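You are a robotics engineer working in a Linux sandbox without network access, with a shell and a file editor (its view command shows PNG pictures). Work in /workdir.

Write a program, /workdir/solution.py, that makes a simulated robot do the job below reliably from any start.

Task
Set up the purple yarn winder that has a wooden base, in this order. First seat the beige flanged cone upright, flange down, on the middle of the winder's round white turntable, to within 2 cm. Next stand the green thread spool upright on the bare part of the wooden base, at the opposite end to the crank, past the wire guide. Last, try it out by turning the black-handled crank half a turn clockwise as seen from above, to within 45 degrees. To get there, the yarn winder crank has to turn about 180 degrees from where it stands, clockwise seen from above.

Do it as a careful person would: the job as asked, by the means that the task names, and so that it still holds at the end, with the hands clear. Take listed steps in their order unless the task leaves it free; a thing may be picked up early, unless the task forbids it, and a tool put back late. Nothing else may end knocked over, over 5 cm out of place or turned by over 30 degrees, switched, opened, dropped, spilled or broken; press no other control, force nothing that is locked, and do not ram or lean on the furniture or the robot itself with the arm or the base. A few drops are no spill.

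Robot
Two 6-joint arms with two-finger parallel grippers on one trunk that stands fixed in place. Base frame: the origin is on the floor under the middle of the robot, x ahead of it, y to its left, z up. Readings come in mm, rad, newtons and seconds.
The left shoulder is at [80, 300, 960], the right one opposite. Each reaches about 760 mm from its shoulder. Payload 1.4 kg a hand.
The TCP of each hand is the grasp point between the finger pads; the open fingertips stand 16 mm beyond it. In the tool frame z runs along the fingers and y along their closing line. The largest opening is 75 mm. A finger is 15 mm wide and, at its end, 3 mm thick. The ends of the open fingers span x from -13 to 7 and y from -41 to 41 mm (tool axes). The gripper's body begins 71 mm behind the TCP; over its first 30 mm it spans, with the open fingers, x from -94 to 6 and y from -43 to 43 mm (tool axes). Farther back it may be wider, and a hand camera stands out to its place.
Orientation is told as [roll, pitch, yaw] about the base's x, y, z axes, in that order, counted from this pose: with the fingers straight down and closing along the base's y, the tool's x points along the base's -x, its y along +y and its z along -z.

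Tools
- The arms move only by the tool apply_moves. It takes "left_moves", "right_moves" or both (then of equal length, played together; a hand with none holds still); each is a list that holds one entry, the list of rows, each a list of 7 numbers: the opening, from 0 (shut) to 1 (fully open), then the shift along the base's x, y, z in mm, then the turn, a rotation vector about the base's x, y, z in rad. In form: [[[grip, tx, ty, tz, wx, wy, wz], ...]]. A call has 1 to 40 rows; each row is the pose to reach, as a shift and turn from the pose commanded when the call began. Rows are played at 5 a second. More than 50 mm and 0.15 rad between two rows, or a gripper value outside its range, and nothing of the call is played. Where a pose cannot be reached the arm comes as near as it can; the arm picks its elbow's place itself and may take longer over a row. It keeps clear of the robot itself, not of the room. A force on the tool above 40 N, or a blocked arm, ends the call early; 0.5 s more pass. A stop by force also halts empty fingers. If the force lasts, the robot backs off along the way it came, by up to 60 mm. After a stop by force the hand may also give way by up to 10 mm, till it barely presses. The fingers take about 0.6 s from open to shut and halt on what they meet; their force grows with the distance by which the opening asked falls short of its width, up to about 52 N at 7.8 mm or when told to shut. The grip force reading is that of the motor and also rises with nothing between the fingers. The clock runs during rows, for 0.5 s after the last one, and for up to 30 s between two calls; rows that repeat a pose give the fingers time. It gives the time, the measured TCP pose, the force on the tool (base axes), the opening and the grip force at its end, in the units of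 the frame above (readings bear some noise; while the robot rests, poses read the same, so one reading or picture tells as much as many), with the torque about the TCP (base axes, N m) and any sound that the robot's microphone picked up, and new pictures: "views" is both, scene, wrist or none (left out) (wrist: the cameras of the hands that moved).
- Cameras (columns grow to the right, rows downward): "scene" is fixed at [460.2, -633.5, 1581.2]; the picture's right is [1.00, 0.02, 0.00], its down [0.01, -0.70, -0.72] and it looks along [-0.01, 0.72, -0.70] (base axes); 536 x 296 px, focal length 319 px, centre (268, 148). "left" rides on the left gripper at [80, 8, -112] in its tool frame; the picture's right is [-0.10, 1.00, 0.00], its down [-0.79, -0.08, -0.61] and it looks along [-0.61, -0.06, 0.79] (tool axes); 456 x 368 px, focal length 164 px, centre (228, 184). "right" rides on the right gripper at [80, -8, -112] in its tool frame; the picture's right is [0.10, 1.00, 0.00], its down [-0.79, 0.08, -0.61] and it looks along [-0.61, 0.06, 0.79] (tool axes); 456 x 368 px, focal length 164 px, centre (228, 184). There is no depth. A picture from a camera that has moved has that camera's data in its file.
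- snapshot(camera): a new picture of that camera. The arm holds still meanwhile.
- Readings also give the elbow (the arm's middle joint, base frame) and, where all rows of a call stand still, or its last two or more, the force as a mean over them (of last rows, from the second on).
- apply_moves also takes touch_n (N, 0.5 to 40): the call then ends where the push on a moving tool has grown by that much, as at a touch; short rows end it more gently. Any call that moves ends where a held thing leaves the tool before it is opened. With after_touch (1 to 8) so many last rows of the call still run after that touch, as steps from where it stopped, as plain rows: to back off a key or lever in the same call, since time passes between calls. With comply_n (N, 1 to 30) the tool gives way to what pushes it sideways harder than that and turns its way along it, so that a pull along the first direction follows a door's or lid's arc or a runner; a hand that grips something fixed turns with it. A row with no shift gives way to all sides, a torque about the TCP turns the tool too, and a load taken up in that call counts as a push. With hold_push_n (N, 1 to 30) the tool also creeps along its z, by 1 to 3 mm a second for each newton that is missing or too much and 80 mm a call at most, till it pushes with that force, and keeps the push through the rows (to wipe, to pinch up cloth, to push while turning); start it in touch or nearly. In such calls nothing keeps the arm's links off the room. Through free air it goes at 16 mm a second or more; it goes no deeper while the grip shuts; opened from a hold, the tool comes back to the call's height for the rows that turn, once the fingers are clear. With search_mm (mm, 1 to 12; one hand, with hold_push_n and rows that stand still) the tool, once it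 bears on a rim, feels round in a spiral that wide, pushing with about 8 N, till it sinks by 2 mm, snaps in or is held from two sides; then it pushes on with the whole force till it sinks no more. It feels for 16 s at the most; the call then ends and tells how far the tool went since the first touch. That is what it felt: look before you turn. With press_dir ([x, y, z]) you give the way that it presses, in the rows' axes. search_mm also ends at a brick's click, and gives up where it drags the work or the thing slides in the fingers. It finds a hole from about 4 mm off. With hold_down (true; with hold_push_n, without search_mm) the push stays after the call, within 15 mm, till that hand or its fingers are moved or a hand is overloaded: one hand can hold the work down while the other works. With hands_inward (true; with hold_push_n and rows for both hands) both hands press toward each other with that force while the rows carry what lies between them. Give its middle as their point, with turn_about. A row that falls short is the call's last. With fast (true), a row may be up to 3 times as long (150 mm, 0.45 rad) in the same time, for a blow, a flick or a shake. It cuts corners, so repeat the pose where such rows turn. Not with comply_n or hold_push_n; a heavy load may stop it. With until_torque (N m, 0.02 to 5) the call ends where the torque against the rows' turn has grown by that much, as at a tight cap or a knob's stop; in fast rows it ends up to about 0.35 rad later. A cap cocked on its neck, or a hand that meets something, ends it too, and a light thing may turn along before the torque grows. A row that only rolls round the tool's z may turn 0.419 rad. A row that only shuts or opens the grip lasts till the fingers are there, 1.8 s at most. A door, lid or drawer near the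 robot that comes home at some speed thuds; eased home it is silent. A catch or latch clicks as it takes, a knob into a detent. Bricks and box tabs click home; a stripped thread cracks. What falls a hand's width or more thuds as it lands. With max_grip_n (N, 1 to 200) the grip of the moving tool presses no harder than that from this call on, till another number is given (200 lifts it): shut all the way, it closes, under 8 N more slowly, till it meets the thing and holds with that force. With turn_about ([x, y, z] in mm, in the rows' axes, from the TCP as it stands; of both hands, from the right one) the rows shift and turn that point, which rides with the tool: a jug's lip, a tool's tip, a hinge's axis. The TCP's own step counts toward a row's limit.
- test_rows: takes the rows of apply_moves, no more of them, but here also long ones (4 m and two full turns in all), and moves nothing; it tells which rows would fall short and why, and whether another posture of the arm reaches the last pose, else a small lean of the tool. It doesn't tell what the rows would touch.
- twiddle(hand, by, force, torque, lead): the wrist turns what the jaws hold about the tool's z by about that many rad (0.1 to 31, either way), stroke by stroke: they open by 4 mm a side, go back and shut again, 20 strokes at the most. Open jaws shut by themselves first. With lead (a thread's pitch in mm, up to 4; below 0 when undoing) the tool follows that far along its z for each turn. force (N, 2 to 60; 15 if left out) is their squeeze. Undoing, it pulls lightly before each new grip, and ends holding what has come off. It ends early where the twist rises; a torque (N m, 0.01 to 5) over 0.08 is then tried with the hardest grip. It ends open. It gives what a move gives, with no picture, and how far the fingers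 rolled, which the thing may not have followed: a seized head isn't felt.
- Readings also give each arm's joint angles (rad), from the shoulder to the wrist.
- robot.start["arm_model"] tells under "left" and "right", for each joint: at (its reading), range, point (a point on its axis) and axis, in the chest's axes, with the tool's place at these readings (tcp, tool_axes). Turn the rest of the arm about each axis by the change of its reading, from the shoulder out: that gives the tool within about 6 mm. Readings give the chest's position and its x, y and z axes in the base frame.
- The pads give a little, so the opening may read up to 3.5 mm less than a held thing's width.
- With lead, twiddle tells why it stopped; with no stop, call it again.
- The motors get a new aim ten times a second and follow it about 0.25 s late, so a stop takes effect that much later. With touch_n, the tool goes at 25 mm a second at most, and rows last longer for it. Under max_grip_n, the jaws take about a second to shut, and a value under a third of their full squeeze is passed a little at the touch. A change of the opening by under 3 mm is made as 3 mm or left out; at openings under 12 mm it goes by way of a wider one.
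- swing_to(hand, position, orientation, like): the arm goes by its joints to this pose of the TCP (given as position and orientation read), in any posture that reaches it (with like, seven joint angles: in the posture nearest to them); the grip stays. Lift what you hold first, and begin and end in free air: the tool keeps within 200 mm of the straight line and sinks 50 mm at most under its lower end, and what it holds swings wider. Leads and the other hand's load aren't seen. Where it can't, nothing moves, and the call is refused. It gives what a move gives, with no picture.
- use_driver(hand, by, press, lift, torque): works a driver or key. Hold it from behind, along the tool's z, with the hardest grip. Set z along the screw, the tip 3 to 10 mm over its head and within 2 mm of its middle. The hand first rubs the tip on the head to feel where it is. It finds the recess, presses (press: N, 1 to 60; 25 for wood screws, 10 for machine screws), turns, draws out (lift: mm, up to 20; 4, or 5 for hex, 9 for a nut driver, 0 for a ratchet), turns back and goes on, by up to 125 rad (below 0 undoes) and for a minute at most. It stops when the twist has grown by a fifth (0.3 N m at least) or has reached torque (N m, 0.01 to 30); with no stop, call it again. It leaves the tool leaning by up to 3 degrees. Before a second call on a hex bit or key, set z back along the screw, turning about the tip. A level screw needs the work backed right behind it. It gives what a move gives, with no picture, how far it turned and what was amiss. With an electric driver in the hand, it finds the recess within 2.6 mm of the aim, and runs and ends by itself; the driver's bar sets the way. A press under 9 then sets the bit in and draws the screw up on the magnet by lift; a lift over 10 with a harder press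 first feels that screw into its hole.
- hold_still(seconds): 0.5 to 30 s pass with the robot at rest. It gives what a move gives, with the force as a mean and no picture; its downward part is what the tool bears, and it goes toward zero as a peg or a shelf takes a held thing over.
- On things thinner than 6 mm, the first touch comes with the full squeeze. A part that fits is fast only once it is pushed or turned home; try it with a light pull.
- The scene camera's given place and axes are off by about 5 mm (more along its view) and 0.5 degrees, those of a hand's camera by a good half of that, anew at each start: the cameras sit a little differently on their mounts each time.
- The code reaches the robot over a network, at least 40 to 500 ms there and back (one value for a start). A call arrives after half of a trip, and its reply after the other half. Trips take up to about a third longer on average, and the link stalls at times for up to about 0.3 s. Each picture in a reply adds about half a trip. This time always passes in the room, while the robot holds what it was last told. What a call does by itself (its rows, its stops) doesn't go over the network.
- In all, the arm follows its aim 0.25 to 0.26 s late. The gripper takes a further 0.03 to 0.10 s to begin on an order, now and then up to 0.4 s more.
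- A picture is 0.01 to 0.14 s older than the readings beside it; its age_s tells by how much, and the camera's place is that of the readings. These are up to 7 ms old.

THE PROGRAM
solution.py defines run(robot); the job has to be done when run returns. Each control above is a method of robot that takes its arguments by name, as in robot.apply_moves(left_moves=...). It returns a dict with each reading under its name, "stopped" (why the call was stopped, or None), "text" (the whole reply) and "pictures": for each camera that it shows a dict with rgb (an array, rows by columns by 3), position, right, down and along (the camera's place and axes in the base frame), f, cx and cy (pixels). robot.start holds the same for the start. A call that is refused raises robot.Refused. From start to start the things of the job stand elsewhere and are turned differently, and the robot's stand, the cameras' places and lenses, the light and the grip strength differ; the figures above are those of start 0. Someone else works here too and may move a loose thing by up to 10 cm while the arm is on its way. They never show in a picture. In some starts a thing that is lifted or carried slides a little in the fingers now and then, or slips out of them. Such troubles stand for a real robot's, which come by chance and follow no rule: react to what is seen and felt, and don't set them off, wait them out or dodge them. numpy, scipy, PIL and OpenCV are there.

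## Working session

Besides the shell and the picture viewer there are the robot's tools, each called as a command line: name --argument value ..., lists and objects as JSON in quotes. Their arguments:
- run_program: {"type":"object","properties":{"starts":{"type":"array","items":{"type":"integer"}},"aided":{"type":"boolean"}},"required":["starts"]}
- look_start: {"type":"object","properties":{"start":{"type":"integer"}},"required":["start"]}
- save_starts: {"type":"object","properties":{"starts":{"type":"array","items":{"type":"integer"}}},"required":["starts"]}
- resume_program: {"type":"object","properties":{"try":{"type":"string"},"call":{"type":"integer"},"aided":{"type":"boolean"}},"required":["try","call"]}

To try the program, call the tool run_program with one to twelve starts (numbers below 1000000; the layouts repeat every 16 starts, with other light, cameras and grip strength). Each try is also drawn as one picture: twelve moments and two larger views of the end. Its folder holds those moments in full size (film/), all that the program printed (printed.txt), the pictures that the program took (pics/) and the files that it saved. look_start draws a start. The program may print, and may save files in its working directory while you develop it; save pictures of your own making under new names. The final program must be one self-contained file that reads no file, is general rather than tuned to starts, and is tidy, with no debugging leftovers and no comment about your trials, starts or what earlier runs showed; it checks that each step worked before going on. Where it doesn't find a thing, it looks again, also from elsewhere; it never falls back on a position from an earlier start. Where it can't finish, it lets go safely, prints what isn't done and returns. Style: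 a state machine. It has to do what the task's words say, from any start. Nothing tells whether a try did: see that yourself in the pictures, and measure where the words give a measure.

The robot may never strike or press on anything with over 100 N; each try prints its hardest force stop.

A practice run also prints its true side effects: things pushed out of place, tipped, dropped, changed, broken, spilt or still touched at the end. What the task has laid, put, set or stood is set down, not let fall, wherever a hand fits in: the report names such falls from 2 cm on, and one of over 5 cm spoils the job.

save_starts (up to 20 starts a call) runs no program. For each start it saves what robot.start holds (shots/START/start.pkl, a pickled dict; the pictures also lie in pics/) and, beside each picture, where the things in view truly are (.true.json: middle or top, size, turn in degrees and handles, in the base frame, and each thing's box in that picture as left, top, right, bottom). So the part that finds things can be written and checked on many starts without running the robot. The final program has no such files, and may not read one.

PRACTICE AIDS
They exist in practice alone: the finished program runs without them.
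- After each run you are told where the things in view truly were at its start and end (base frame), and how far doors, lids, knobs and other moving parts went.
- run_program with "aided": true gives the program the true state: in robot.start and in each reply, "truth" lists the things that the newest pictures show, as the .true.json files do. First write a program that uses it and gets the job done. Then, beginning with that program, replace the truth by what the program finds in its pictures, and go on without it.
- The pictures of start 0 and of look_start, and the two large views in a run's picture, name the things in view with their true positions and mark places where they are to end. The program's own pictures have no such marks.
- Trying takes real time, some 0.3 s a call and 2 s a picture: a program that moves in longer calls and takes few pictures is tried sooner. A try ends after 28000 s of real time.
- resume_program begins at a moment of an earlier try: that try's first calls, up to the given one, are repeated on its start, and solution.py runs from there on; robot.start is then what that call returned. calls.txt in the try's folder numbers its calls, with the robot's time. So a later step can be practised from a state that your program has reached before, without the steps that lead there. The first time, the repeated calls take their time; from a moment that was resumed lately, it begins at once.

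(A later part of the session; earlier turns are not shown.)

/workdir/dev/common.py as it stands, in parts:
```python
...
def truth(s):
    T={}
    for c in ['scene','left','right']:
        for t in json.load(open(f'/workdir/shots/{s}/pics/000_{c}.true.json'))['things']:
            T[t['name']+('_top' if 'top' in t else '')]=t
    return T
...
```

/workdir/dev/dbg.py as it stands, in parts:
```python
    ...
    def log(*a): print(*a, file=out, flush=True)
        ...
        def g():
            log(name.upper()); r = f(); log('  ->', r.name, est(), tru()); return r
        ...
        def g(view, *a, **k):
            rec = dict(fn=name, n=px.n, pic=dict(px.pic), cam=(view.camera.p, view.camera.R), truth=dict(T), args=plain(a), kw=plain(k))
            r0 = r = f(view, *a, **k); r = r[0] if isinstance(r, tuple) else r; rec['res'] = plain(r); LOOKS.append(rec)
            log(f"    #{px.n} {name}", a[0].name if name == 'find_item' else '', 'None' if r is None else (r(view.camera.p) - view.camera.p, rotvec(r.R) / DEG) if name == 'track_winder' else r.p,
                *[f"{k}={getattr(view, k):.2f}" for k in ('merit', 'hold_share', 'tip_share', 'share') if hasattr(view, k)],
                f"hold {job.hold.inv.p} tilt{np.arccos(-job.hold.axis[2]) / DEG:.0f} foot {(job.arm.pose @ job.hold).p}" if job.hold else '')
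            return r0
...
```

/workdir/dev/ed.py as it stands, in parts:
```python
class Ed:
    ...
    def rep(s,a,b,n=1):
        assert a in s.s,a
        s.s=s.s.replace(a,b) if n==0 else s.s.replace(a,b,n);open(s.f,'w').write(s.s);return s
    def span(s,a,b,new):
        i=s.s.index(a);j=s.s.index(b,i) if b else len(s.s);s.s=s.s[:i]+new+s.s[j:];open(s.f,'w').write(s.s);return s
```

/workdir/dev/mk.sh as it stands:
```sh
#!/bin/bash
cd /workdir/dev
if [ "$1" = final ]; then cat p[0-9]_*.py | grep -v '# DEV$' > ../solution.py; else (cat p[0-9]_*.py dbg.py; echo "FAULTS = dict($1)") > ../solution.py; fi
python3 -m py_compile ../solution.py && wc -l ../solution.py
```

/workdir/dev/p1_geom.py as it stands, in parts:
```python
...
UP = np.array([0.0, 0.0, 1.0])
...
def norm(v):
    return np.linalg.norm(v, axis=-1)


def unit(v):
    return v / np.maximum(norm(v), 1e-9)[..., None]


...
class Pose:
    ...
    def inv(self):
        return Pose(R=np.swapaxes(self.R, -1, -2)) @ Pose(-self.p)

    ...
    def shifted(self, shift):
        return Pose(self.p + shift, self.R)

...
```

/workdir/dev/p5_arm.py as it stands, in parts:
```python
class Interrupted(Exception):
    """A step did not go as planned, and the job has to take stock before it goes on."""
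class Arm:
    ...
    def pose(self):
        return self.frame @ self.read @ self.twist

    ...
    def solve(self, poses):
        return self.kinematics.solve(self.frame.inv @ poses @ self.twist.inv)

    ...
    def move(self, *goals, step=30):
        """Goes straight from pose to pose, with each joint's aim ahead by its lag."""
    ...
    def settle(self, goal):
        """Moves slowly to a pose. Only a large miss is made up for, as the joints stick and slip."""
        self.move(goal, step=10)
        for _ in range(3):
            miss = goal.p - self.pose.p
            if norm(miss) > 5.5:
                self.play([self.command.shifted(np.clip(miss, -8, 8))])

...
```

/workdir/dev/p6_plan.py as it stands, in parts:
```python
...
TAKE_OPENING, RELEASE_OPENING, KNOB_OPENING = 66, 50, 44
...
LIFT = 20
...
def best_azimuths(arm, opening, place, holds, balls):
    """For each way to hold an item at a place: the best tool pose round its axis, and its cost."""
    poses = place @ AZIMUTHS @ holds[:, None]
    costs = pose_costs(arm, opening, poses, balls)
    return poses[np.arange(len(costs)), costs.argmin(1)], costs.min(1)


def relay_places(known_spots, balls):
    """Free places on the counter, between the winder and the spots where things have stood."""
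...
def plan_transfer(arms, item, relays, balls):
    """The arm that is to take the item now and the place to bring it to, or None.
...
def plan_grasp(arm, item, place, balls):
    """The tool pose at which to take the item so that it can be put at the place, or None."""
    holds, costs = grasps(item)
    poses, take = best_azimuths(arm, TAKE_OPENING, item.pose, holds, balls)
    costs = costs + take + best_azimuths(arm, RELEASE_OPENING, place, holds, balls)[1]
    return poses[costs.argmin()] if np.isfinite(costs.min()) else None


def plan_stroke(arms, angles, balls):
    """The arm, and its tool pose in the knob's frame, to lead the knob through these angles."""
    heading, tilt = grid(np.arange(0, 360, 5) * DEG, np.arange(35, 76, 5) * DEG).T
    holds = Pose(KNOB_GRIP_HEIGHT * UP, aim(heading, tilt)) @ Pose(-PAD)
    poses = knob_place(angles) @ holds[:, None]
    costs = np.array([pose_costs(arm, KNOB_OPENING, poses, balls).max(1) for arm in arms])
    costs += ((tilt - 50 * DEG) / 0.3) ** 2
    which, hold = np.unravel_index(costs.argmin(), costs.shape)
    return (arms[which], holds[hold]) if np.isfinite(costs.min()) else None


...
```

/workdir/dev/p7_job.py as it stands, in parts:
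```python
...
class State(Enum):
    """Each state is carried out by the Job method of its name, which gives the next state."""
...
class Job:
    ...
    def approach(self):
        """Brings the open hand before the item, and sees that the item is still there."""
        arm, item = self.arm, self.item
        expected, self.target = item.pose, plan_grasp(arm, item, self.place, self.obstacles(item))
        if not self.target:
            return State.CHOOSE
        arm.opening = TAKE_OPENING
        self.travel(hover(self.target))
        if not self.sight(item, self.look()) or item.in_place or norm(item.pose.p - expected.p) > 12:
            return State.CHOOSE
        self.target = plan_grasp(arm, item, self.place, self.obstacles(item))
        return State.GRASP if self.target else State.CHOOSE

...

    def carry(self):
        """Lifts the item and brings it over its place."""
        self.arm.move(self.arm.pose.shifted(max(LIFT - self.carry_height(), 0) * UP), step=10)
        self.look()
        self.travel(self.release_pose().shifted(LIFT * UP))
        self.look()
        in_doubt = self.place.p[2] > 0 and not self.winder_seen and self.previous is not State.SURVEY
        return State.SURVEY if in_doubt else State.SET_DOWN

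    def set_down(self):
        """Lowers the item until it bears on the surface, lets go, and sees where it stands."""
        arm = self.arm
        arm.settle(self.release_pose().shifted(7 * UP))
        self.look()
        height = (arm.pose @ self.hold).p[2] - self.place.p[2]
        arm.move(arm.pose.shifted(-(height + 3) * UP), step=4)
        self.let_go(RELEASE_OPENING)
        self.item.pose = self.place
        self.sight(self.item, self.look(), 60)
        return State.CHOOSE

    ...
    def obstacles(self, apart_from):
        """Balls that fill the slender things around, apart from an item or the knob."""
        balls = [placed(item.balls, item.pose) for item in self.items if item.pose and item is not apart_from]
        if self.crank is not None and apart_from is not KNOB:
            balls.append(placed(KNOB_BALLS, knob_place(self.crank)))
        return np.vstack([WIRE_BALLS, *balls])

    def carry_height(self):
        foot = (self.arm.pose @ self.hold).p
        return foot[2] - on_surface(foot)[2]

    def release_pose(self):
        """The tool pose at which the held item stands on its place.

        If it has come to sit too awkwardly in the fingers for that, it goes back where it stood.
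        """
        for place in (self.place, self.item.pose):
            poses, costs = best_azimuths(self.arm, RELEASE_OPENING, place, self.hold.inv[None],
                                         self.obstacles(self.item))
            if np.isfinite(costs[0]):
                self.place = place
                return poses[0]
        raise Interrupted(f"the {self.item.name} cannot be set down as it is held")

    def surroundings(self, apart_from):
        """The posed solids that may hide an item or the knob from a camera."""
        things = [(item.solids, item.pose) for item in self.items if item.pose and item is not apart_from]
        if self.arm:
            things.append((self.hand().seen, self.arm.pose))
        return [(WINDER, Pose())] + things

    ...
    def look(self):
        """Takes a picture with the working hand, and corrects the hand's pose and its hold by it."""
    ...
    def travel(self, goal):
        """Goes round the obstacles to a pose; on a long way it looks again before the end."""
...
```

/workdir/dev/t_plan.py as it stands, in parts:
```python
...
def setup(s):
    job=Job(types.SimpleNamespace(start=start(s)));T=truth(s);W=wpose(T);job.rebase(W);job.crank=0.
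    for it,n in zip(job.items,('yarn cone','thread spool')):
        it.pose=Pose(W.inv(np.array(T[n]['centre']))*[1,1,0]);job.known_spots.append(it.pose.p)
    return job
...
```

```bash
cd /workdir/dev && cat p3_vis.py; cat dbg.py t_plan.py lib.py sm.sh ed.py strip.py
```

```text
# ---------------------------------------------------------------- seeing

# Hues are (yellowness, redness) against the picture's grey: palest, fullest, and the scatter.
COLOURS = {
    "wood": ((0.18, 0.15), (0.31, 0.22), 0.06),
    "purple": ((-0.33, 0.11), (-0.55, 0.19), 0.13),
    "white": ((-0.07, -0.03), (0.03, 0.02), 0.08),
    "beige": ((0.14, 0.055), (0.21, 0.08), 0.04),
    "green": ((0.2, -0.25), (0.37, -0.55), 0.12),
}


def unlikeness(hues, colour):
    pale, full, scatter = COLOURS[colour]
    span = np.subtract(full, pale)
    part = np.clip((hues - pale) @ span / (span @ span), 0, 1)
    return norm(hues - pale - part[..., None] * span) / scatter


def sample(image, pixels):
    flat = pixels.reshape(-1, pixels.shape[-2], 2).astype(np.float32)
    parts = [cv2.remap(image, flat[i:i + 30000], None, cv2.INTER_LINEAR,
                       borderMode=cv2.BORDER_REPLICATE) for i in range(0, len(flat), 30000)]
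    return np.concatenate(parts).reshape(pixels.shape[:-1] + image.shape[2:])


class View:
    """One picture, its camera, and its colours freed from light and shade."""

    def __init__(self, picture):
        axes = np.column_stack([picture["right"], picture["down"], picture["along"]])
        self.camera = Pose(picture["position"], rot(rotvec(axes)))
        self.f = picture["f"]
        self.centre = np.array([picture["cx"], picture["cy"]]) - 0.5
        rgb = cv2.GaussianBlur(np.asarray(picture["rgb"], np.float32), (0, 0), 0.7)
        self.size = np.array(rgb.shape[1::-1])
        level = 1.3 * np.log(rgb + 40)
        hue = np.dstack([level[..., 1] - level[..., 2], level[..., 0] - level[..., 1]])
        self.light = np.log(rgb.max(2) + 10)
        lit = self.light > np.percentile(self.light, 35)
        self.light -= np.median(self.light[lit])
        glare = np.clip((rgb[..., 0] - 230) / 15, 0, 1)  # where red is clipped, only yellowness tells
        self.hue = hue - np.median(hue[lit & (glare <= np.percentile(glare[lit], 20))], axis=0)
        self.hue[..., 1] += glare * (0.35 * self.hue[..., 0] - self.hue[..., 1])
        self.mix = rgb - 0.7 * rgb.mean(2, keepdims=True)
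        self.in_frame = np.pad(np.ones_like(self.light[2:-2, 2:-2]), 2)
        self.maps = {}

    def project(self, points):
        local = self.camera.inv(points)
        return self.centre + self.f * local[..., :2] / np.maximum(local[..., 2:], 1)

    def ray(self, pixels):
        return unit(np.insert((pixels - self.centre) / self.f, 2, 1, axis=-1)) @ self.camera.R.T

    def likeness(self, colour):
        if colour not in self.maps:
            like = np.exp(-unlikeness(self.hue, colour) ** 2 / 2).astype(np.float32)
            self.maps[colour] = cv2.morphologyEx(like, cv2.MORPH_OPEN, np.ones((3, 3)))
        return self.maps[colour]

    def rim(self, points):
        """The edges, as pairs of points, that make up the outline of a convex solid."""
        local = points - self.camera.p
        faces = ConvexHull(np.vstack([np.zeros(3), local]), qhull_options="QJ").simplices
        return points[np.sort(faces[(faces == 0).any(1)], axis=1)[:, 1:] - 1]

    def outline(self, points, count):
        """Evenly spread points in view on a convex solid's outline, with outward normals."""
        edges = self.rim(points)
        steps = np.linspace(0, 1, 41)[:, None]
        line = edges[:, :1] + steps * (edges[:, 1:] - edges[:, :1])
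        pixels = self.project(line)
        along = np.diff(pixels, axis=1).reshape(-1, 2)
        middles = (line[:, 1:] + line[:, :-1]).reshape(-1, 3) / 2
        inside = ((pixels > 0) & (pixels < self.size - 1)).all(-1)
        length = np.cumsum(norm(along) * (inside[:, 1:] & inside[:, :-1]).ravel())
        if not len(length) or length[-1] < 8:
            return np.zeros((0, 3)), np.zeros((0, 2))
        pick = np.searchsorted(length, np.arange(0.5, length[-1], max(1.5, length[-1] / count)))
        spots, normals = middles[pick], unit(along[pick, ::-1] * [1, -1])
        inward = self.project(spots + 0.01 * (points.mean(0) - spots)) - self.project(spots)
        return spots, -normals * np.sign((normals * inward).sum(1))[:, None]

    def edges(self, pixels, normals, colour, reach):
        """How far along each normal the colour ends, and how clearly (0 to 1)."""
        offsets = np.arange(-reach - 3, reach + 3.25, 0.5)
        line = pixels[:, None] + offsets[:, None] * normals[:, None]
        if colour == "dark":
            light = sample(self.light, line)
            unlike = np.maximum(light - np.clip(light.min(1, keepdims=True) + 0.2, -1.4, -0.5), 0) / 0.35
        else:
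            unlike = unlikeness(sample(self.hue, line), colour)
        in_frame = sample(self.in_frame, line)
        index = np.arange(6, len(offsets) - 6)
        inner = np.minimum(unlike[:, index - 3], unlike[:, index - 5])
        outer = np.maximum(unlike[:, index + 3], unlike[:, index + 5])
        clear = np.clip((outer - inner - 0.4) / 0.8, 0, 1) * np.exp(-(inner / 1.3) ** 4)
        clear *= in_frame[:, index - 3] * in_frame[:, index + 3]
        step = np.maximum(unlike[:, index + 2] - unlike[:, index - 2], 0)
        best = (clear * np.sqrt(step) * np.exp(-(offsets[index] / reach) ** 2 / 3)).argmax(1)
        rows = np.arange(len(pixels))
        blend = sample(self.mix, line)[rows[:, None], index[best][:, None] + np.arange(-4, 5)]
        blend -= blend[:, -1:]
        share = (blend * blend[:, :1]).sum(-1) / ((blend[:, :1] ** 2).sum(-1) + 1e-6)
        fine = (np.clip(share, 0, 1).sum(1) - 4.5) / 2
        return offsets[index[best]] + fine, clear[rows, best] * (best > 0) * (best < len(index) - 1)

    def measure(self, solids, pose, reach, others=()):
        """Compares the visible outline of a posed thing with the picture.

        Gives outline points, their normals, the offsets to the edges found, and their clearness.
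        """
        found = [np.zeros((0, 7))]
        pieces = [(piece, place.inv) for thing, place in [(solids, pose), *others] for piece in thing]
        for solid in solids:
            spots, normals = self.outline(pose(solid.points), 90) if solid.colour else ([], [])
            if not len(spots):
                continue
            pixels = self.project(spots)
            shown = sample(self.in_frame, pixels[None])[0] > 0.99
            stands_out = np.full(len(spots), solid.colour != "white")
            beyond = self.camera.p + 3000 * self.ray(pixels + 1.5 * normals)
            for piece, back in pieces:
                if piece is not solid:
                    shown &= ~piece.hides(back(self.camera.p), back(spots))
                    beside = piece.hides(back(self.camera.p), back(beyond))
                    if piece.colour in (solid.colour, None):
                        shown &= ~beside
                    stands_out |= beside
            offset, clear = self.edges(pixels, normals, solid.colour, reach)
            found.append(np.column_stack([spots, normals, offset, clear])[shown & stands_out])
        found = np.vstack(found)
        return found[:, :3], found[:, 3:5], found[:, 5], found[:, 6]

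    def fit(self, solids, pose, slack, others=(), reaches=(9, 7, 5, 4, 3, 3), prior=None, pivot=None):
        """Moves a pose until the thing's outline lies on the picture's edges.

        slack is how far the pivot (its middle, if none is given) may shift and its axes may turn
        from the prior pose. Gives the pose and the share of the visible outline that agrees.
        """
        prior = prior or pose
        if pivot is None:
            pivot = np.vstack([solid.points for solid in solids]).mean(0)
        stiffness = np.diag(1 / np.square(slack))
        for reach in reaches:
            spots, normals, offset, clear = self.measure(solids, pose, reach, others)
            if clear.sum() < 5:
                return pose, 0.0
            local = self.camera.inv(spots)
            slope = np.column_stack([normals, -(normals * local[:, :2]).sum(1) / local[:, 2]])
            slope = self.f / local[:, 2:] * slope @ self.camera.R.T
            slope = np.hstack([slope, np.cross(spots - pose(pivot), slope)])
            strayed = np.append(pose(pivot) - prior(pivot), rotvec(pose.R @ prior.R.T))
            step = np.zeros(6)
            for width in np.geomspace(reach, max(0.7, reach / 5), 5):
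                weight = clear / (1 + ((offset - slope @ step) / width) ** 2) ** 2
                step = np.linalg.solve(slope.T * weight @ slope + stiffness,
                                       slope.T @ (weight * offset) - stiffness @ strayed)
            pose = pose.turned(step[3:], pose(pivot)).shifted(step[:3])
        agrees = (np.abs(offset - slope @ step) < 1.5) & (clear > 0.3)
        self.dbg = (spots, normals, offset - slope @ step, clear, offset)  # DEV
        self.share = agrees.sum() / (len(spots) + 3)  # DEV
        return pose, agrees.sum() / (len(spots) + 3)


def peaks(scores, places, count, apart):
    """Indices of the best scores whose places lie apart."""
    scores, found = scores.copy(), []
    while len(found) < count and len(scores) and scores.max() > 0.2:
        found.append(scores.argmax())
        scores[norm(places - places[found[-1]]) < apart] = 0
    return found


def winder_scores(view, poses):
    """How well the picture's colours match the winder at each of many poses."""
    def mean(colour, points):
        pixels = view.project(poses(points))
        shown = sample(view.in_frame, pixels)
        return (sample(view.likeness(colour), pixels) * shown).sum(1) / (shown.sum(1) + 0.3 * len(points))

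    wood = np.vstack([grid([-60, 0, 60], [-145, -110, -75], [16]), grid([-62, 62], [-30, 60, 145], [16])])
    around = np.vstack([grid([-95, 95], [-140, -70, 0, 70], [8]), grid([-50, 0, 50], [-182], [8])])
    purple = np.vstack([grid([-25, 0, 25], [62, 85, 128], [58]), grid([-34, 34], [-12, 45, 90], [50])])
    return (mean("wood", wood) - mean("wood", around) + mean("purple", purple)
            - mean("purple", TURNTABLE + grid([-14, 14], [-14, 14], [0])) / 2)


def find_winder(view, lean):
    """Searches a whole picture for the winder; lean is how far the camera may be out of level."""
    _, _, stats, middles = cv2.connectedComponentsWithStats(
        (view.likeness("purple") * view.in_frame > 0.6).astype(np.uint8))
    best, best_share = None, 0.55
    for patch in 1 + np.argsort(-stats[1:, cv2.CC_STAT_AREA])[:4]:
        distance = view.f * np.sqrt(7500 / stats[patch, cv2.CC_STAT_AREA])
        tries = grid(distance * np.geomspace(0.5, 1.5, 16), np.arange(0, 360, 6) * DEG, [30, 55, 80, 105])
        poses = (Pose(view.camera.p + tries[:, :1] * view.ray(middles[patch]), rot(tries[:, 1:2] * UP))
                 @ Pose(-tries[:, 2:] * [0, 1, 0] - 50 * UP))
        for k in peaks(winder_scores(view, poses) - 0.4, poses.p, 2, 40):
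            pose, share = view.fit(WINDER, poses[k], [200, 200, 200, lean, lean, 1],
                                   reaches=(12, 9, 7, 5, 4, 3, 3))
            if share > best_share:
                best, best_share = pose, share
    return best


def track_winder(view, others):
    """Where the winder seems to be, in a picture whose camera is roughly known in its frame."""
    shown = len(view.measure(WINDER, Pose(), 3, others)[0])
    if shown < 70:
        return None
    slack = [4] * 3 + [1.2 * DEG] * 3
    pose, share = view.fit(WINDER, Pose(), slack, others, pivot=view.camera.p)
    if share < 0.8:
        swings = grid(*[np.arange(-12, 12.5) * DEG] * 2, np.array([-4, 0, 4]) * DEG)
        poses = Pose().turned(swings @ view.camera.R.T, view.camera.p)
        again = view.fit(WINDER, poses[winder_scores(view, poses).argmax()], slack, others,
                         (16, 14, 12, 9, 7, 5, 4, 3, 3), Pose(), view.camera.p)
        pose, share = max((pose, share), again, key=lambda fit: fit[1])
    return pose if share > (0.66 if shown > 130 else 0.8) else None


def item_scores(view, item, poses):
    """How well the item's colour fills its outline, and ends there, at each of many poses."""
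    heights, radii = item.bands.T
    spine = poses(heights[:, None] * UP)
    sight = spine - view.camera.p
    across = unit(np.cross(poses.axis[:, None], sight))
    front = spine + 0.7 * radii[:, None] * np.cross(poses.axis[:, None], across)
    inner = 0.5 * radii[:, None] * across
    outer = (radii + 3 + 2 * norm(sight) / view.f)[..., None] * across
    like = view.likeness(item.solids[1].colour) * view.in_frame
    inside = sample(like, view.project(np.hstack([front, front + inner, front - inner])))
    outside = sample(like, view.project(np.hstack([spine + outer, spine - outer])))
    return inside.mean(1) - outside.mean(1)


def find_item(view, item, spots, height_slack, others):
    """The pose, if any, in which the item is seen at rest near one of the spots, and its merit."""
    poses = Pose(on_surface(spots))
    slack = [10, 10, height_slack, 1e-3, 1e-3, 1e-3]
    best, best_merit = None, 0.65
    for k in peaks(item_scores(view, item, poses), poses.p, 4, 25):
        widest = 4 + 6 * view.f // norm(poses.p[k] - view.camera.p)
        pose, share = view.fit(item.solids, poses[k], slack, others, np.minimum([10, 7, 5, 4, 3], widest))
        merit = share + item_scores(view, item, pose[None])[0] / 2
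        if merit > best_merit and abs(pose.p[2] - poses.p[k, 2]) < 3 * height_slack + 3:
            best, best_merit = pose, merit
    view.merit = best_merit  # DEV
    return best, best_merit


def track_hold(view, item, hold, others):
    """The pose of a held item in the tool's frame, allowing for a slide or swing between the pads."""
    slack = [5, 1, 5, DEG, 5 * DEG, DEG]
    fits = [view.fit(item.solids, hold, slack, others)]
    if fits[0][1] < 0.85:
        for slide, swing in grid([-16, -8, 0, 8, 16], np.array([-30, -15, 0, 15, 30]) * DEG):
            guess = hold.shifted(slide * hold.axis).turned([0, swing, 0], PAD)
            pose, share = view.fit(item.solids, guess, slack, others)
            fits.append((pose, share - 0.05))
    pose, share = max(fits, key=lambda fit: fit[1])
    return pose if share > 0.55 else hold


def find_knob(view, angles, others):
    """The pose of the crank's knob near one of these crank angles, or None."""
    def agreement(pose):
        spots, _, offset, clear = view.measure(KNOB, pose, 5, others)
        return (clear / (1 + (offset / 2) ** 2)).sum() / (len(spots) + 5)

    guess = max(map(knob_place, angles), key=agreement)
    knob, share = view.fit(KNOB, guess, [3, 3, 2, 1e-3, 1e-3, 1e-3], others, (6, 4, 3))
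    return knob if share > 0.5 else None




# ---- development logging (not part of the final program)
import pickle, traceback, time
def run(robot):
    np.set_printoptions(precision=1, suppress=True, linewidth=250)
    out = open('dbg.txt', 'w'); T = {}; LOOKS = []
    def td(r):
        T.update({t['name'] + ('_top' if 'top' in t else ''): t for t in r.get('truth') or []})
    def W():
        a = np.array(T["yarn winder's yarn stand_top"]['top']); b = np.array(T['yarn winder crank']['pivot']); c = np.array(T['yarn winder spindle_top']['top'])
        R = rot(UP * (bearing(b - a) - np.pi / 2)); p = (a + b + c - R[:, 1] * 15) / 3; p[2] = a[2] - 16
        return Pose(p, R)
    def tru():
        if not T: return ''
        try:
            o = 'TRUE'
            for n, h in (('yarn cone', 35), ('thread spool', 28)):
                o += f" {(W().inv(np.array(T[n]['centre'])) - UP * h).round()}t{T[n]['tilt']}"
            return o + f" cr{T['yarn winder crank']['now']} W{W().p.round()}"
        except KeyError: return 'TRUE?'
    def log(*a): print(*a, file=out, flush=True)
    td(robot.start)
    class Proxy:
        start = robot.start; Refused = robot.Refused; t = 0; n = 0; pic = None
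        def __getattr__(s, name):
            def call(**kw):
                r = getattr(robot, name)(**kw); td(r); s.t = r.get('time_s', s.t); s.n += 1
                if name == 'snapshot': s.pic = r['pictures'][kw['camera']]
                elif name == 'apply_moves':
                    h = 'left' if 'left_moves' in kw else 'right'; a = job.arms[h == 'right']; a.reply = r
                    log(f"    #{s.n} {s.t} {h} rows{len(kw[h + '_moves'][0])} at {a.pose.p} h{bearing(a.pose.axis) / DEG:.0f} t{np.arccos(-a.pose.axis[2]) / DEG:.0f} w{a.width} F{r[h + '_contact_force']}", r['stopped'] or '', 'OUT' * ('out of reach' in r['text']), f"miss{G[0].p - a.pose.p} room{a.solve(G[0])[1]:.0f}" if G else '', *[l for l in r['text'].splitlines() if 'sound' in l or 'hear' in l])
                return r
            return call
    G = []; settle = Arm.settle
    def settle2(s, goal):
        G.append(goal)
        try: settle(s, goal)
        finally: G.clear()
    Arm.settle = settle2
    px = Proxy(); job = Job(px)
    def est(): return ' '.join(f"{i.pose.p.round()}t{np.arccos(i.pose.axis[2].clip(-1, 1)) / DEG:.0f}" if i.pose else 'None' for i in job.items) + (f" cr{job.crank / DEG:.0f}" if job.crank is not None else ' crNone')
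    def wrap_state(name):
        f = getattr(job, name)
        def g():
            log(name.upper()); r = f(); log('  ->', r.name, est(), tru()); return r
        setattr(job, name, g)
    for st in State:
        if st is not State.DONE: wrap_state(st.name.lower())
    def wrap_fn(name):
        f = globals()[name]
        def g(view, *a, **k):
            rec = dict(fn=name, n=px.n, pic=dict(px.pic), cam=(view.camera.p, view.camera.R), truth=dict(T), args=plain(a), kw=plain(k))
            r0 = r = f(view, *a, **k); r = r[0] if isinstance(r, tuple) else r; rec['res'] = plain(r); LOOKS.append(rec)
            log(f"    #{px.n} {name}", a[0].name if name == 'find_item' else '', 'None' if r is None else (r(view.camera.p) - view.camera.p, rotvec(r.R) / DEG) if name == 'track_winder' else r.p,
                *[f"{k}={getattr(view, k):.2f}" for k in ('merit', 'hold_share', 'tip_share', 'share') if hasattr(view, k)],
                f"hold {job.hold.inv.p} tilt{np.arccos(-job.hold.axis[2]) / DEG:.0f} foot {(job.arm.pose @ job.hold).p}" if job.hold else '')
            return r0
        globals()[name] = g
    def plain(x):
        if isinstance(x, Pose): return ('Pose', np.array(x.p), np.array(x.R))
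        if isinstance(x, Solid): return ('Solid', x.points, x.colour)
        if isinstance(x, Item): return ('Item', x.name)
        if isinstance(x, (list, tuple)): return [plain(y) for y in x]
        if isinstance(x, dict): return {k: plain(y) for k, y in x.items()}
        return x
    for n in ('find_winder', 'track_winder', 'find_item', 'find_knob'): wrap_fn(n)
    look = job.look; N = Counter()
    def look2():
        if job.hold:
            key = job.item.name + 'RG'[int(job.place.p[2] > 0)]; N[key] += 1; fault = FAULTS.get(f'{key}{N[key]}')
            if fault: log('FAULT', key, fault)
            if fault == 'drop':
                for w in (45, 0): job.arm.opening = w; job.arm.play([job.arm.command] * 2) if w else None
                job.arm.play(between(job.arm.command, job.arm.command.shifted(35 * UP - 40 * job.arm.command.axis), 20)) if not setattr(job.arm, 'opening', 45) else 0
                job.arm.opening = 0; raise Interrupted('injected drop')
            if fault == 'shift':
                M = Pose([-40, 70, 0], rot(UP * .1)); job.frame = M @ job.frame
                for a in job.arms: a.frame = M @ a.frame
        return look()
    job.look = look2
    rp = job.release_pose
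    def rp2():
        P = job.place @ AZIMUTHS @ job.hold.inv; room = job.arm.solve(P)[1]; k = room.argmax()
        log('    release', job.place.p, f"best room {room[k]:.0f} hover {job.arm.solve(hover(P))[1][k]:.0f} gap {clearance(Hand(50, job.arm.mount), P[k:k + 1], job.obstacles(job.item))[0]:.0f} twist", rotvec(job.arm.twist.R) / DEG, 'foot', job.arm.foot)
        return rp()
    job.release_pose = rp2
    pg = plan_grasp
    def pg2(arm, item, place, balls):
        g = pg(arm, item, place, balls)
        if g:
            h = item.pose.inv @ g
            log('    plan', h.p, f"tilt {np.arccos(-h.axis[2]) / DEG:.0f} room {arm.solve(g)[1]:.0f} put {arm.solve(place @ AZIMUTHS @ h)[1].max():.0f} twist", rotvec(arm.twist.R) / DEG, 'foot', arm.foot)
        return g
    globals()['plan_grasp'] = pg2
    try: job.run()
    except Exception: log(traceback.format_exc()); raise
    finally:
        pickle.dump(LOOKS, open('looks.pkl', 'wb')); print('est', est(), 'calls', px.n, 't', px.t)
from lib import *
from multiprocessing import Pool
import types,sys
def setup(s):
    job=Job(types.SimpleNamespace(start=start(s)));T=truth(s);W=wpose(T);job.rebase(W);job.crank=0.
    for it,n in zip(job.items,('yarn cone','thread spool')):
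        it.pose=Pose(W.inv(np.array(T[n]['centre']))*[1,1,0]);job.known_spots.append(it.pose.p)
    return job
def chain(job,it):
    o=[]
    for k in range(3):
        B=job.obstacles(it);pl=plan_transfer(job.arms,it,relay_places(job.known_spots,B),B)
        if not pl: return o+[('none',-99,-99)]
        a,place=pl;g=plan_grasp(a,it,place,B);r=best_azimuths(a,RELEASE_OPENING,place,(it.pose.inv@g)[None],B)[0]
        o.append((a.side[0],round(min(clearance(Hand(66,a.mount),g[None],B)[0],clearance(Hand(50,a.mount),r,B)[0])),round(min(a.solve(g)[1],a.solve(r)[1][0]))))
        it.pose=place;it.moves+=1
        if it.in_place: return o
    return o+[('loop',-99,-99)]
def one(k):
    rng=np.random.default_rng(k);job=setup(k%16);c,s=job.items
    while 1:
        a=rng.uniform(0,7);p=c.pose.p+rng.uniform(60,100)*np.array([np.cos(a),np.sin(a),0])
        if p[1]<-192 and norm(p-s.pose.p)>50 and p[0]>-120: break
    c.pose=Pose(p);return k,p[:2].round(),s.pose.p[:2].round(),chain(job,c)
if __name__=='__main__':
    R=Pool(2).map(one,range(160))
    bad=[r for r in R if min(x[1] for x in r[3])<7 or min(x[2] for x in r[3])<1]
    print(len(bad),'of',len(R))
    for r in bad: print(*r)
from common import *
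import glob
for f in sorted(glob.glob('/workdir/dev/p[0-9]_*.py')): exec(compile(open(f).read(),f,'exec'))
np.set_printoptions(precision=1,suppress=True,linewidth=200)
def wpose(T):
    a=np.array(T["yarn winder's yarn stand_top"]['top']);b=np.array(T['yarn winder crank']['pivot']);c=np.array(T['yarn winder spindle_top']['top'])
    yaw=bearing(b-a)-np.pi/2;R=rot(UP*yaw);p=(a+b+c-R[:,1]*15)/3;p[2]=a[2]-16
    return Pose(p,R)
def tool(r,h): return Pose(r[h+'_position'],Rotation.from_euler('xyz',r[h+'_orientation']).as_matrix()@np.diag([-1.,1,-1]))
def draw(v,im,k=2):
    s,n,res,cl,off=v.dbg
    for px,r,c in zip(v.project(s),res,cl):
        cv2.circle(im,tuple(int(x) for x in ((px+.5)*k)),1,(0,255,0) if abs(r)<1.5 and c>.3 else (0,0,255),-1)
    return im
def big(pic,k=2): return cv2.resize(np.ascontiguousarray(pic['rgb'][...,::-1]),None,fx=k,fy=k,interpolation=cv2.INTER_CUBIC)
ITEMS={i.name:i for i in make_items()}
_SC={}
def unplain(x):
    if isinstance(x,tuple) and len(x) and isinstance(x[0],str):
        if x[0]=='Pose': return Pose(x[1],x[2])
        if x[0]=='Item': return ITEMS[x[1]]
        k=(x[1].tobytes(),x[2])
        if k not in _SC:_SC[k]=Solid(x[1],x[2])
        return _SC[k]
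    if isinstance(x,list): return [unplain(y) for y in x]
    if isinstance(x,dict): return {k:unplain(y) for k,y in x.items()}
    return x
def looks(run): return pickle.load(open(f'/workdir/runs/{run}/looks.pkl','rb'))
def view_of(r):
    v=View(r['pic']);v.camera=Pose(*r['cam']);return v
def replay(r):
    v=view_of(r);a=unplain(r['args']);x=globals()[r['fn']](v,*a,**unplain(r['kw']));return v,a,x[0] if isinstance(x,tuple) else x
def label(im,t): cv2.putText(im,t,(5,15),0,.5,(0,255,255),1);return im
def true_item(r,name):
    T=r['truth'];n,h={'cone':('yarn cone',35),'spool':('thread spool',28)}[name]
    return wpose(T).inv(np.array(T[n]['centre']))-UP*h
#!/bin/bash
# compact summary of runs
for d in "$@"; do echo "== $d: $(tail -2 $d/printed.txt | tr '\n' ' ')"; grep -E '^[A-Z_]+$' $d/dbg.txt | sed 's/CHOOSE/./;s/APPROACH/A/;s/GRASP/G/;s/CARRY/C/;s/SET_DOWN/S/;s/FACE_CRANK/F/;s/TURN_CRANK/T/' | tr '\n' ' '; echo; head -n -2 $d/printed.txt | cut -c1-200; grep -c OUT $d/dbg.txt; done
class Ed:
    def __init__(s,f): s.f='/workdir/dev/'+f;s.s=open(s.f).read()
    def rep(s,a,b,n=1):
        assert a in s.s,a
        s.s=s.s.replace(a,b) if n==0 else s.s.replace(a,b,n);open(s.f,'w').write(s.s);return s
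    def span(s,a,b,new):
        i=s.s.index(a);j=s.s.index(b,i) if b else len(s.s);s.s=s.s[:i]+new+s.s[j:];open(s.f,'w').write(s.s);return s
import sys,glob,cv2,numpy as np
sys.path.insert(0,'/workdir/dev')
from common import sheet
ims=[]
for f in sorted(glob.glob(f'/workdir/runs/{sys.argv[1]}/pics/*.png')):
    n=f.split('/')[-1][:-4]
    if n.startswith('000'): continue
    im=cv2.imread(f);im=cv2.resize(im if 'scene' in n else im[::-1,::-1],(171,138),interpolation=cv2.INTER_AREA)
    cv2.putText(im,n[:5],(3,12),0,.42,(0,255,255),1);ims.append(im)
cv2.imwrite('/workdir/dev/v.png',sheet(ims,9))
```

```bash
cd /workdir/dev && ./mk.sh final && cd ../runs && ls -d 017_* && grep -hE "release|plan |^[A-Z_]+$" 017_*/dbg.txt | grep -E "release|plan " | cut -c1-170
```

```text
1193 ../solution.py
017_start201
017_start203
    plan [-2.   1.5 48.1] tilt 56 room 19 put 73 twist [-2.5  3.8 -2.6] foot [-570.1  189.9   43.4]
    plan [-2.6  0.  48.3] tilt 52 room 14 put 78 twist [ 0.6 -0.9 -1.2] foot [-629.9 -411.6   51.5]
    plan [-2.6 -0.2 48.3] tilt 52 room 14 put 76 twist [ 0.2 -0.9 -1.2] foot [-633.7 -408.    51.7]
    release [ -54. -245.    0.] best room 65 hover 77 gap 32 twist [ 0.5 -1.1 -1.3] foot [-633.8 -408.4   51.4]
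    release [ -54. -245.    0.] best room 64 hover 76 gap 32 twist [ 1.3 -0.5 -1.2] foot [-635.  -411.8   54. ]
    plan [-2.1  1.5 48.3] tilt 52 room 14 put 58 twist [-3.6  4.1 -3.2] foot [-572.6  181.8   46.5]
    plan [-2.1  1.5 48.2] tilt 54 room 19 put 61 twist [-3.4  4.5 -2.9] foot [-576.   181.7   41. ]
    release [ 0. 15. 68.] best room 53 hover 55 gap 10 twist [-3.4  4.5 -2.9] foot [-576.   181.7   38.2]
    release [ 0. 15. 68.] best room 59 hover 62 gap 9 twist [-1.6  5.1 -5.2] foot [-573.3  176.8   42.4]
    plan [-5.8 -0.4 43.9] tilt 60 room 68 put 11 twist [ 0.8 -0.8 -1.1] foot [-635.7 -411.1   54. ]
    plan [-5.8 -0.4 43.9] tilt 60 room 64 put 8 twist [ 0.4 -0.7 -1.3] foot [-638.1 -412.4   54.5]
    release [   0. -114.   16.] best room -5 hover 20 gap 13 twist [ 0.7 -0.8 -0.9] foot [-639.2 -417.    52. ]
    release [   0. -114.   16.] best room 5 hover 29 gap 13 twist [ 0.8 -0.2 -1.7] foot [-630.7 -412.2   52.2]
    plan [-2.9 -0.2 48.8] tilt 40 room 62 put 33 twist [-0.  -1.6 -0.6] foot [-641.2 -399.5   45.1]
    plan [-2.9 -0.2 48.7] tilt 42 room 72 put 37 twist [-0.7 -1.2 -0.6] foot [-644.2 -408.1   48. ]
    release [ -82. -205.    0.] best room 23 hover 23 gap 18 twist [-0.8 -1.1 -0.4] foot [-644.3 -413.7   49.1]
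    release [ -82. -205.    0.] best room 28 hover 28 gap 18 twist [ 0.5 -0.9 -0.6] foot [-642.8 -410.7   51.7]
    plan [-1.6  1.8 47.9] tilt 60 room 17 put 19 twist [-0.6 -0.5  4.2] foot [-643.2  193.9   44.2]
    plan [-2.7 -0.8 48.5] tilt 46 room 19 put 58 twist [-0.5 -1.4 -0.7] foot [-640.3 -404.6   48.2]
    plan [-2.7 -0.8 48.6] tilt 44 room 13 put 48 twist [-0.5 -0.8 -0.9] foot [-642.3 -406.5   47.6]
    release [ -82. -205.    0.] best room 34 hover 36 gap 18 twist [-0.1 -0.9 -0.8] foot [-641.9 -410.1   50.6]
    release [ -82. -205.    0.] best room 38 hover 40 gap 18 twist [ 0.3 -0.5 -0.5] foot [-640.8 -409.9   51. ]
    plan [-1.9  1.4 47.9] tilt 60 room 17 put 21 twist [-0.5 -0.3  4.3] foot [-642.3  193.8   45.6]
    plan [-1.8  1.5 47.9] tilt 60 room 16 put 19 twist [-0.9  0.1  4.4] foot [-644.   192.2   41.7]
    release [ 0. 15. 68.] best room 12 hover 26 gap 10 twist [-0.9  0.1  4.4] foot [-644.   192.2   42.1]
    release [ 0. 15. 68.] best room 15 hover 29 gap 10 twist [-0.2  0.2  4.3] foot [-640.2  192.4   43.7]
    plan [-5.6 -1.6 43.9] tilt 60 room 13 put 6 twist [-0.7 -1.3 -0.9] foot [-640.7 -406.3   49.4]
    plan [-9.  -2.6 49.6] tilt 62 room 16 put 14 twist [-0.4 -0.7 -1.6] foot [-642.5 -406.9   50.2]
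    release [   0. -114.   16.] best room 6 hover 32 gap 17 twist [ 0.5 -1.7 -1.3] foot [-645.2 -403.7   44.5]
    release [   0. -114.   16.] best room 9 hover 34 gap 16 twist [-0.1 -1.3 -1.4] foot [-638.3 -408.1   43.6]
```

```bash
cd /workdir/dev && cat common.py && python3 -c "
from common import *
T=truth(0)
for k,v in T.items(): print(k,{a:b for a,b in v.items() if a not in('name','box')})
"
```

```text
import json,pickle,numpy as np,cv2,os
def truth(s):
    T={}
    for c in ['scene','left','right']:
        for t in json.load(open(f'/workdir/shots/{s}/pics/000_{c}.true.json'))['things']:
            T[t['name']+('_top' if 'top' in t else '')]=t
    return T
def tdict(l):
    return {t['name']+('_top' if 'top' in t else ''):t for t in l}
def start(s): return pickle.load(open(f'/workdir/shots/{s}/start.pkl','rb'))
def proj(p,X):
    d=np.asarray(X,float)-p['position']
    z=d@p['along']
    return np.stack([p['cx']+p['f']*(d@p['right'])/z,p['cy']+p['f']*(d@p['down'])/z],-1)
def sheet(ims,n):
    h=max(i.shape[0] for i in ims);w=max(i.shape[1] for i in ims)
    ims=[np.pad(i,((0,h-i.shape[0]),(0,w-i.shape[1]),(0,0))) for i in ims]
    while len(ims)%n: ims.append(np.zeros_like(ims[0]))
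    return np.vstack([np.hstack(ims[i:i+n]) for i in range(0,len(ims),n)])
def crop(rgb,c,r,k):
    M=np.array([[k,0,k*(r-c[0]+.5)-.5],[0,k,k*(r-c[1]+.5)-.5]],float)
    return cv2.warpAffine(np.ascontiguousarray(rgb[...,::-1]),M,(int(2*r*k),int(2*r*k)),flags=cv2.INTER_CUBIC)
yarn cone {'centre': [562.0, -293.0, 913.0], 'size': [54.0, 54.0, 70.0], 'yaw': -40.0, 'tilt': 0, 'foot_top_z': [878.0, 948.0]}
yarn winder spindle_top {'top': [611.0, 79.0, 946.0], 'size': [60.0, 60.0], 'yaw': 178.0}
thread spool {'centre': [607.0, -194.0, 906.0], 'size': [27.0, 27.0, 56.0], 'yaw': -57.0, 'tilt': 0, 'foot_top_z': [878.0, 934.0]}
yarn winder's yarn stand_top {'top': [607.0, -46.0, 894.0], 'size': [100.0, 84.0], 'yaw': 178.0}
yarn winder crank {'centre': [583.0, 175.0, 962.0], 'handles': [[569.0, 176.0, 974.0]], 'moves': 'turns', 'axis': [0.0, 0.0, -1.0], 'pivot': [614.0, 174.0, 938.0], 'now': -0.0, 'shut_open': [0.0, 360.0]}
tumble dryer start button {'centre': [500.0, -281.0, 758.0], 'handles': [[498.0, -281.0, 758.0]], 'moves': 'slides', 'axis': [1.0, -0.03, 0.0], 'now': -0.0, 'shut_open': [0.0, 2.0]}
tumble dryer power button {'centre': [503.0, -176.0, 758.0], 'handles': [[501.0, -176.0, 758.0]], 'moves': 'slides', 'axis': [1.0, -0.03, 0.0], 'now': -0.0, 'shut_open': [0.0, 2.0]}
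tumble dryer water tank {'centre': [588.0, 160.0, 766.0], 'handles': [[492.0, 165.0, 749.0]], 'moves': 'slides', 'axis': [-1.0, 0.03, 0.0], 'now': 0.0, 'shut_open': [0.0, 200.0]}
washing machine soap drawer {'centre': [597.0, -483.0, 767.0], 'handles': [[492.0, -475.0, 749.0]], 'moves': 'slides', 'axis': [-1.0, 0.03, 0.0], 'now': 0.0, 'shut_open': [0.0, 200.0]}
yarn winder {'centre': [611.0, 64.0, 949.0], 'size': [150.0, 320.0, 143.0], 'yaw': 178.0, 'tilt': 0, 'foot_top_z': [878.0, 1021.0]}
yarn winder spindle {'centre': [611.0, 79.0, 943.0], 'moves': 'turns', 'axis': [0.0, 0.0, -1.0], 'pivot': [611.0, 79.0, 938.0], 'now': -0.0, 'shut_open': [0.0, 360.0]}
stain brush {'centre': [592.0, -549.0, 895.0], 'size': [95.0, 36.0, 34.0], 'yaw': -92.0, 'tilt': 0, 'foot_top_z': [878.0, 912.0]}
tumble dryer program dial {'centre': [500.0, -20.0, 774.0], 'handles': [[498.0, -20.0, 774.0]], 'moves': 'turns', 'axis': [1.0, -0.03, 0.0], 'pivot': [510.0, -21.0, 774.0], 'now': -0.0, 'shut_open': [0.0, 315.0]}
flannel {'centre': [702.0, 457.0, 881.0], 'corners': [[567.0, 336.0, 881.0], [827.0, 324.0, 881.0], [842.0, 587.0, 881.0], [582.0, 598.0, 881.0]], 'top_z': 882.0, 'own_corners': [[842.0, 587.0, 881.0], [582.0, 598.0, 881.0], [567.0, 336.0, 881.0], [827.0, 324.0, 881.0]], 'lies_open': 1.0}
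washing machine program dial {'centre': [500.0, -661.0, 774.0], 'handles': [[498.0, -661.0, 774.0]], 'moves': 'turns', 'axis': [1.0, -0.03, 0.0], 'pivot': [510.0, -661.0, 774.0], 'now': -0.0, 'shut_open': [0.0, 315.0]}
bar of laundry soap {'centre': [752.0, -550.0, 892.0], 'size': [80.0, 52.0, 28.0], 'yaw': -92.0, 'tilt': 0, 'foot_top_z': [878.0, 906.0]}
```

```bash
cd /workdir/dev && python3 - <<'E'
from ed import Ed
e=Ed('p7_job.py')
e.span('    def carry(self):','        self.look()\n        in_doubt','''    def carry(self):
        """Lifts the item and brings it over its place, or back if it sits too awkwardly for that."""
        self.arm.move(self.arm.pose.shifted(max(LIFT - self.carry_height(), 0) * UP), step=10)
        self.look()
        if not self.plan_release():
            self.place = self.item.pose
            if not self.plan_release():
                raise Interrupted(f"the {self.item.name} cannot be set down as it is held")
        self.travel(self.target.shifted(LIFT * UP))
''')
e.rep('''        arm = self.arm
        arm.settle(self.release_pose().shifted(7 * UP))
''','''        arm = self.arm
        if not self.plan_release():
            return State.CARRY
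        arm.settle(self.target.shifted(7 * UP))
''')
e.span('    def release_pose(self):','    def surroundings','''    def plan_release(self):
        self.target = release_pose(self.arm, self.item, self.hold, self.place, self.obstacles(self.item))
        return self.target

''')
Ed('p6_plan.py').rep('def plan_stroke(','''def release_pose(arm, item, hold, place, balls):
    """The tool pose at which the held item stands on the place, or None.

    At the end of its reach the arm may use some of the item's tolerance, and stop short.
    """
    part = np.linspace(0, 1, 4)
    short = part[:, None] * (item.tolerance - 10) * unit((arm.foot - place.p) * [1, 1, 0])
    poses, costs = best_azimuths(arm, RELEASE_OPENING, place.shifted(short)[:, None], hold.inv[None], balls)
    costs += 6 * part ** 2 + part
    return poses[costs.argmin()] if np.isfinite(costs.min()) else None


def plan_stroke(''')
d=Ed('dbg.py')
d.rep('rp = job.release_pose','rp = job.plan_release').rep('job.release_pose = rp2','job.plan_release = rp2')
d.rep('        return rp()\n','''        r = rp(); log('    chosen', r and ((r @ job.hold).p, job.arm.solve(r)[1].round())); return r\n''')
E
cat > t_put.py <<'E'
from t_plan import *
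def chain2(job,it):
    o=[]
    for k in range(3):
        B=job.obstacles(it);pl=plan_transfer(job.arms,it,relay_places(job.known_spots,B),B)
        if not pl: return o+['none']
        a,place=pl;g=plan_grasp(a,it,place,B);h=g.inv@it.pose
        r=release_pose(a,it,h,place,B)
        f=a.frame;a.frame=f.shifted(16*unit((a.foot-place.p)*[1,1,0]));r2=release_pose(a,it,h,place,B)
        s=f"{a.side[0]} take{a.solve(g)[1]:.0f} put{a.solve(r)[1]:.0f}/s{norm((r@h).p-place.p):.0f} worst"+(f"{a.solve(r2)[1]:.0f}/s{norm((r2@h).p-place.p):.0f}" if r2 else 'NONE');a.frame=f
        o.append(s);it.pose=place;it.moves+=1
        if it.in_place: return o
    return o+['loop']
def two(s):
    job=setup(s);return s,chain2(job,job.items[0]),chain2(job,job.items[1])
if __name__=='__main__':
    for r in Pool(2).map(two,list(range(16))+list(range(112,128))): print(*r)
E
python3 t_put.py
```

```text
0 ['r take102 put81/s0 worst81/s0', 'l take5 put29/s0 worst29/s0'] ['r take112 put57/s0 worst57/s0']
1 ['r take48 put38/s0 worst38/s0', 'l take-1 put23/s0 worst23/s0'] ['r take-11 put20/s0 worst20/s0']
2 ['l take1 put1/s0 worst11/s0'] ['r take104 put65/s0 worst65/s0']
3 ['r take2 put73/s0 worst73/s0', 'l take-0 put34/s0 worst34/s0'] ['r take103 put58/s0 worst58/s0']
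4 ['r take135 put93/s0 worst93/s0'] ['r take152 put128/s0 worst128/s0']
5 ['l take-5 put103/s0 worst103/s0'] ['r take89 put-1/s0 worst7/s6']
6 ['r take67 put45/s0 worst45/s0', 'l take-4 put39/s0 worst39/s0'] ['r take15 put-2/s0 worst6/s6']
7 ['r take98 put55/s0 worst55/s0', 'l take2 put42/s0 worst42/s0'] ['r take103 put39/s0 worst39/s0']
8 ['r take51 put41/s0 worst41/s0', 'l take-1 put43/s0 worst43/s0'] ['r take3 put-6/s0 worst3/s6']
9 ['r take154 put26/s0 worst26/s0'] ['r take135 put164/s0 worst164/s0']
10 ['l take8 put3/s0 worst9/s0'] ['r take-2 put19/s0 worst19/s0']
11 ['r take53 put14/s0 worst17/s0', 'l take4 put-2/s0 worst3/s0'] ['r take3 put-5/s0 worst8/s12']
12 ['r take20 put-9/s0 worst-6/s2'] ['r take123 put66/s0 worst66/s0']
13 ['r take95 put63/s0 worst63/s0', 'l take0 put19/s0 worst19/s0'] ['r take70 put38/s0 worst38/s0']
14 ['l take6 put46/s0 worst46/s0'] ['r take32 put22/s0 worst22/s0']
15 ['l take-3 put57/s0 worst57/s0'] ['r take12 put-3/s0 worst4/s6']
112 ['r take101 put80/s0 worst80/s0', 'l take5 put28/s0 worst28/s0'] ['r take111 put56/s0 worst56/s0']
113 ['r take44 put35/s0 worst35/s0', 'l take-4 put19/s0 worst19/s0'] ['r take-12 put19/s0 worst19/s0']
114 ['l take5 put8/s0 worst12/s0'] ['r take109 put70/s0 worst70/s0']
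115 ['r take2 put73/s0 worst73/s0', 'l take-1 put34/s0 worst34/s0'] ['r take103 put58/s0 worst58/s0']
116 ['r take132 put96/s0 worst96/s0'] ['r take154 put125/s0 worst125/s0']
117 ['l take-7 put100/s0 worst100/s0'] ['r take87 put-2/s0 worst6/s6']
118 ['r take71 put48/s0 worst48/s0', 'l take-2 put43/s0 worst43/s0'] ['r take17 put-2/s0 worst9/s6']
119 ['r take103 put60/s0 worst60/s0', 'l take6 put47/s0 worst47/s0'] ['r take106 put43/s0 worst43/s0']
120 ['r take49 put39/s0 worst39/s0', 'l take-3 put40/s0 worst40/s0'] ['r take8 put-0/s0 worst8/s6']
121 ['l take2 put37/s0 worst37/s0'] ['r take60 put-2/s0 worst7/s6']
122 ['l take6 put0/s0 worst7/s0'] ['r take-4 put17/s0 worst17/s0']
123 ['r take55 put16/s0 worst16/s0', 'l take5 put-0/s0 worst5/s0'] ['r take5 put-3/s0 worst4/s6']
124 ['r take23 put-7/s0 worst-1/s2'] ['r take127 put70/s0 worst70/s0']
125 ['r take94 put61/s0 worst61/s0', 'l take-1 put18/s0 worst18/s0'] ['r take69 put37/s0 worst37/s0']
126 ['l take6 put46/s0 worst46/s0'] ['r take32 put22/s0 worst22/s0']
127 ['l take-6 put52/s0 worst52/s0'] ['r take9 put-5/s0 worst7/s12']
```

```bash
cd /workdir/dev && ./mk.sh final && cp ../solution.py final_v2.py && awk 'length>110' ../solution.py | wc -l; grep -c "DEV\|dbg" ../solution.py
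```

```text
1202 ../solution.py
1
0
```

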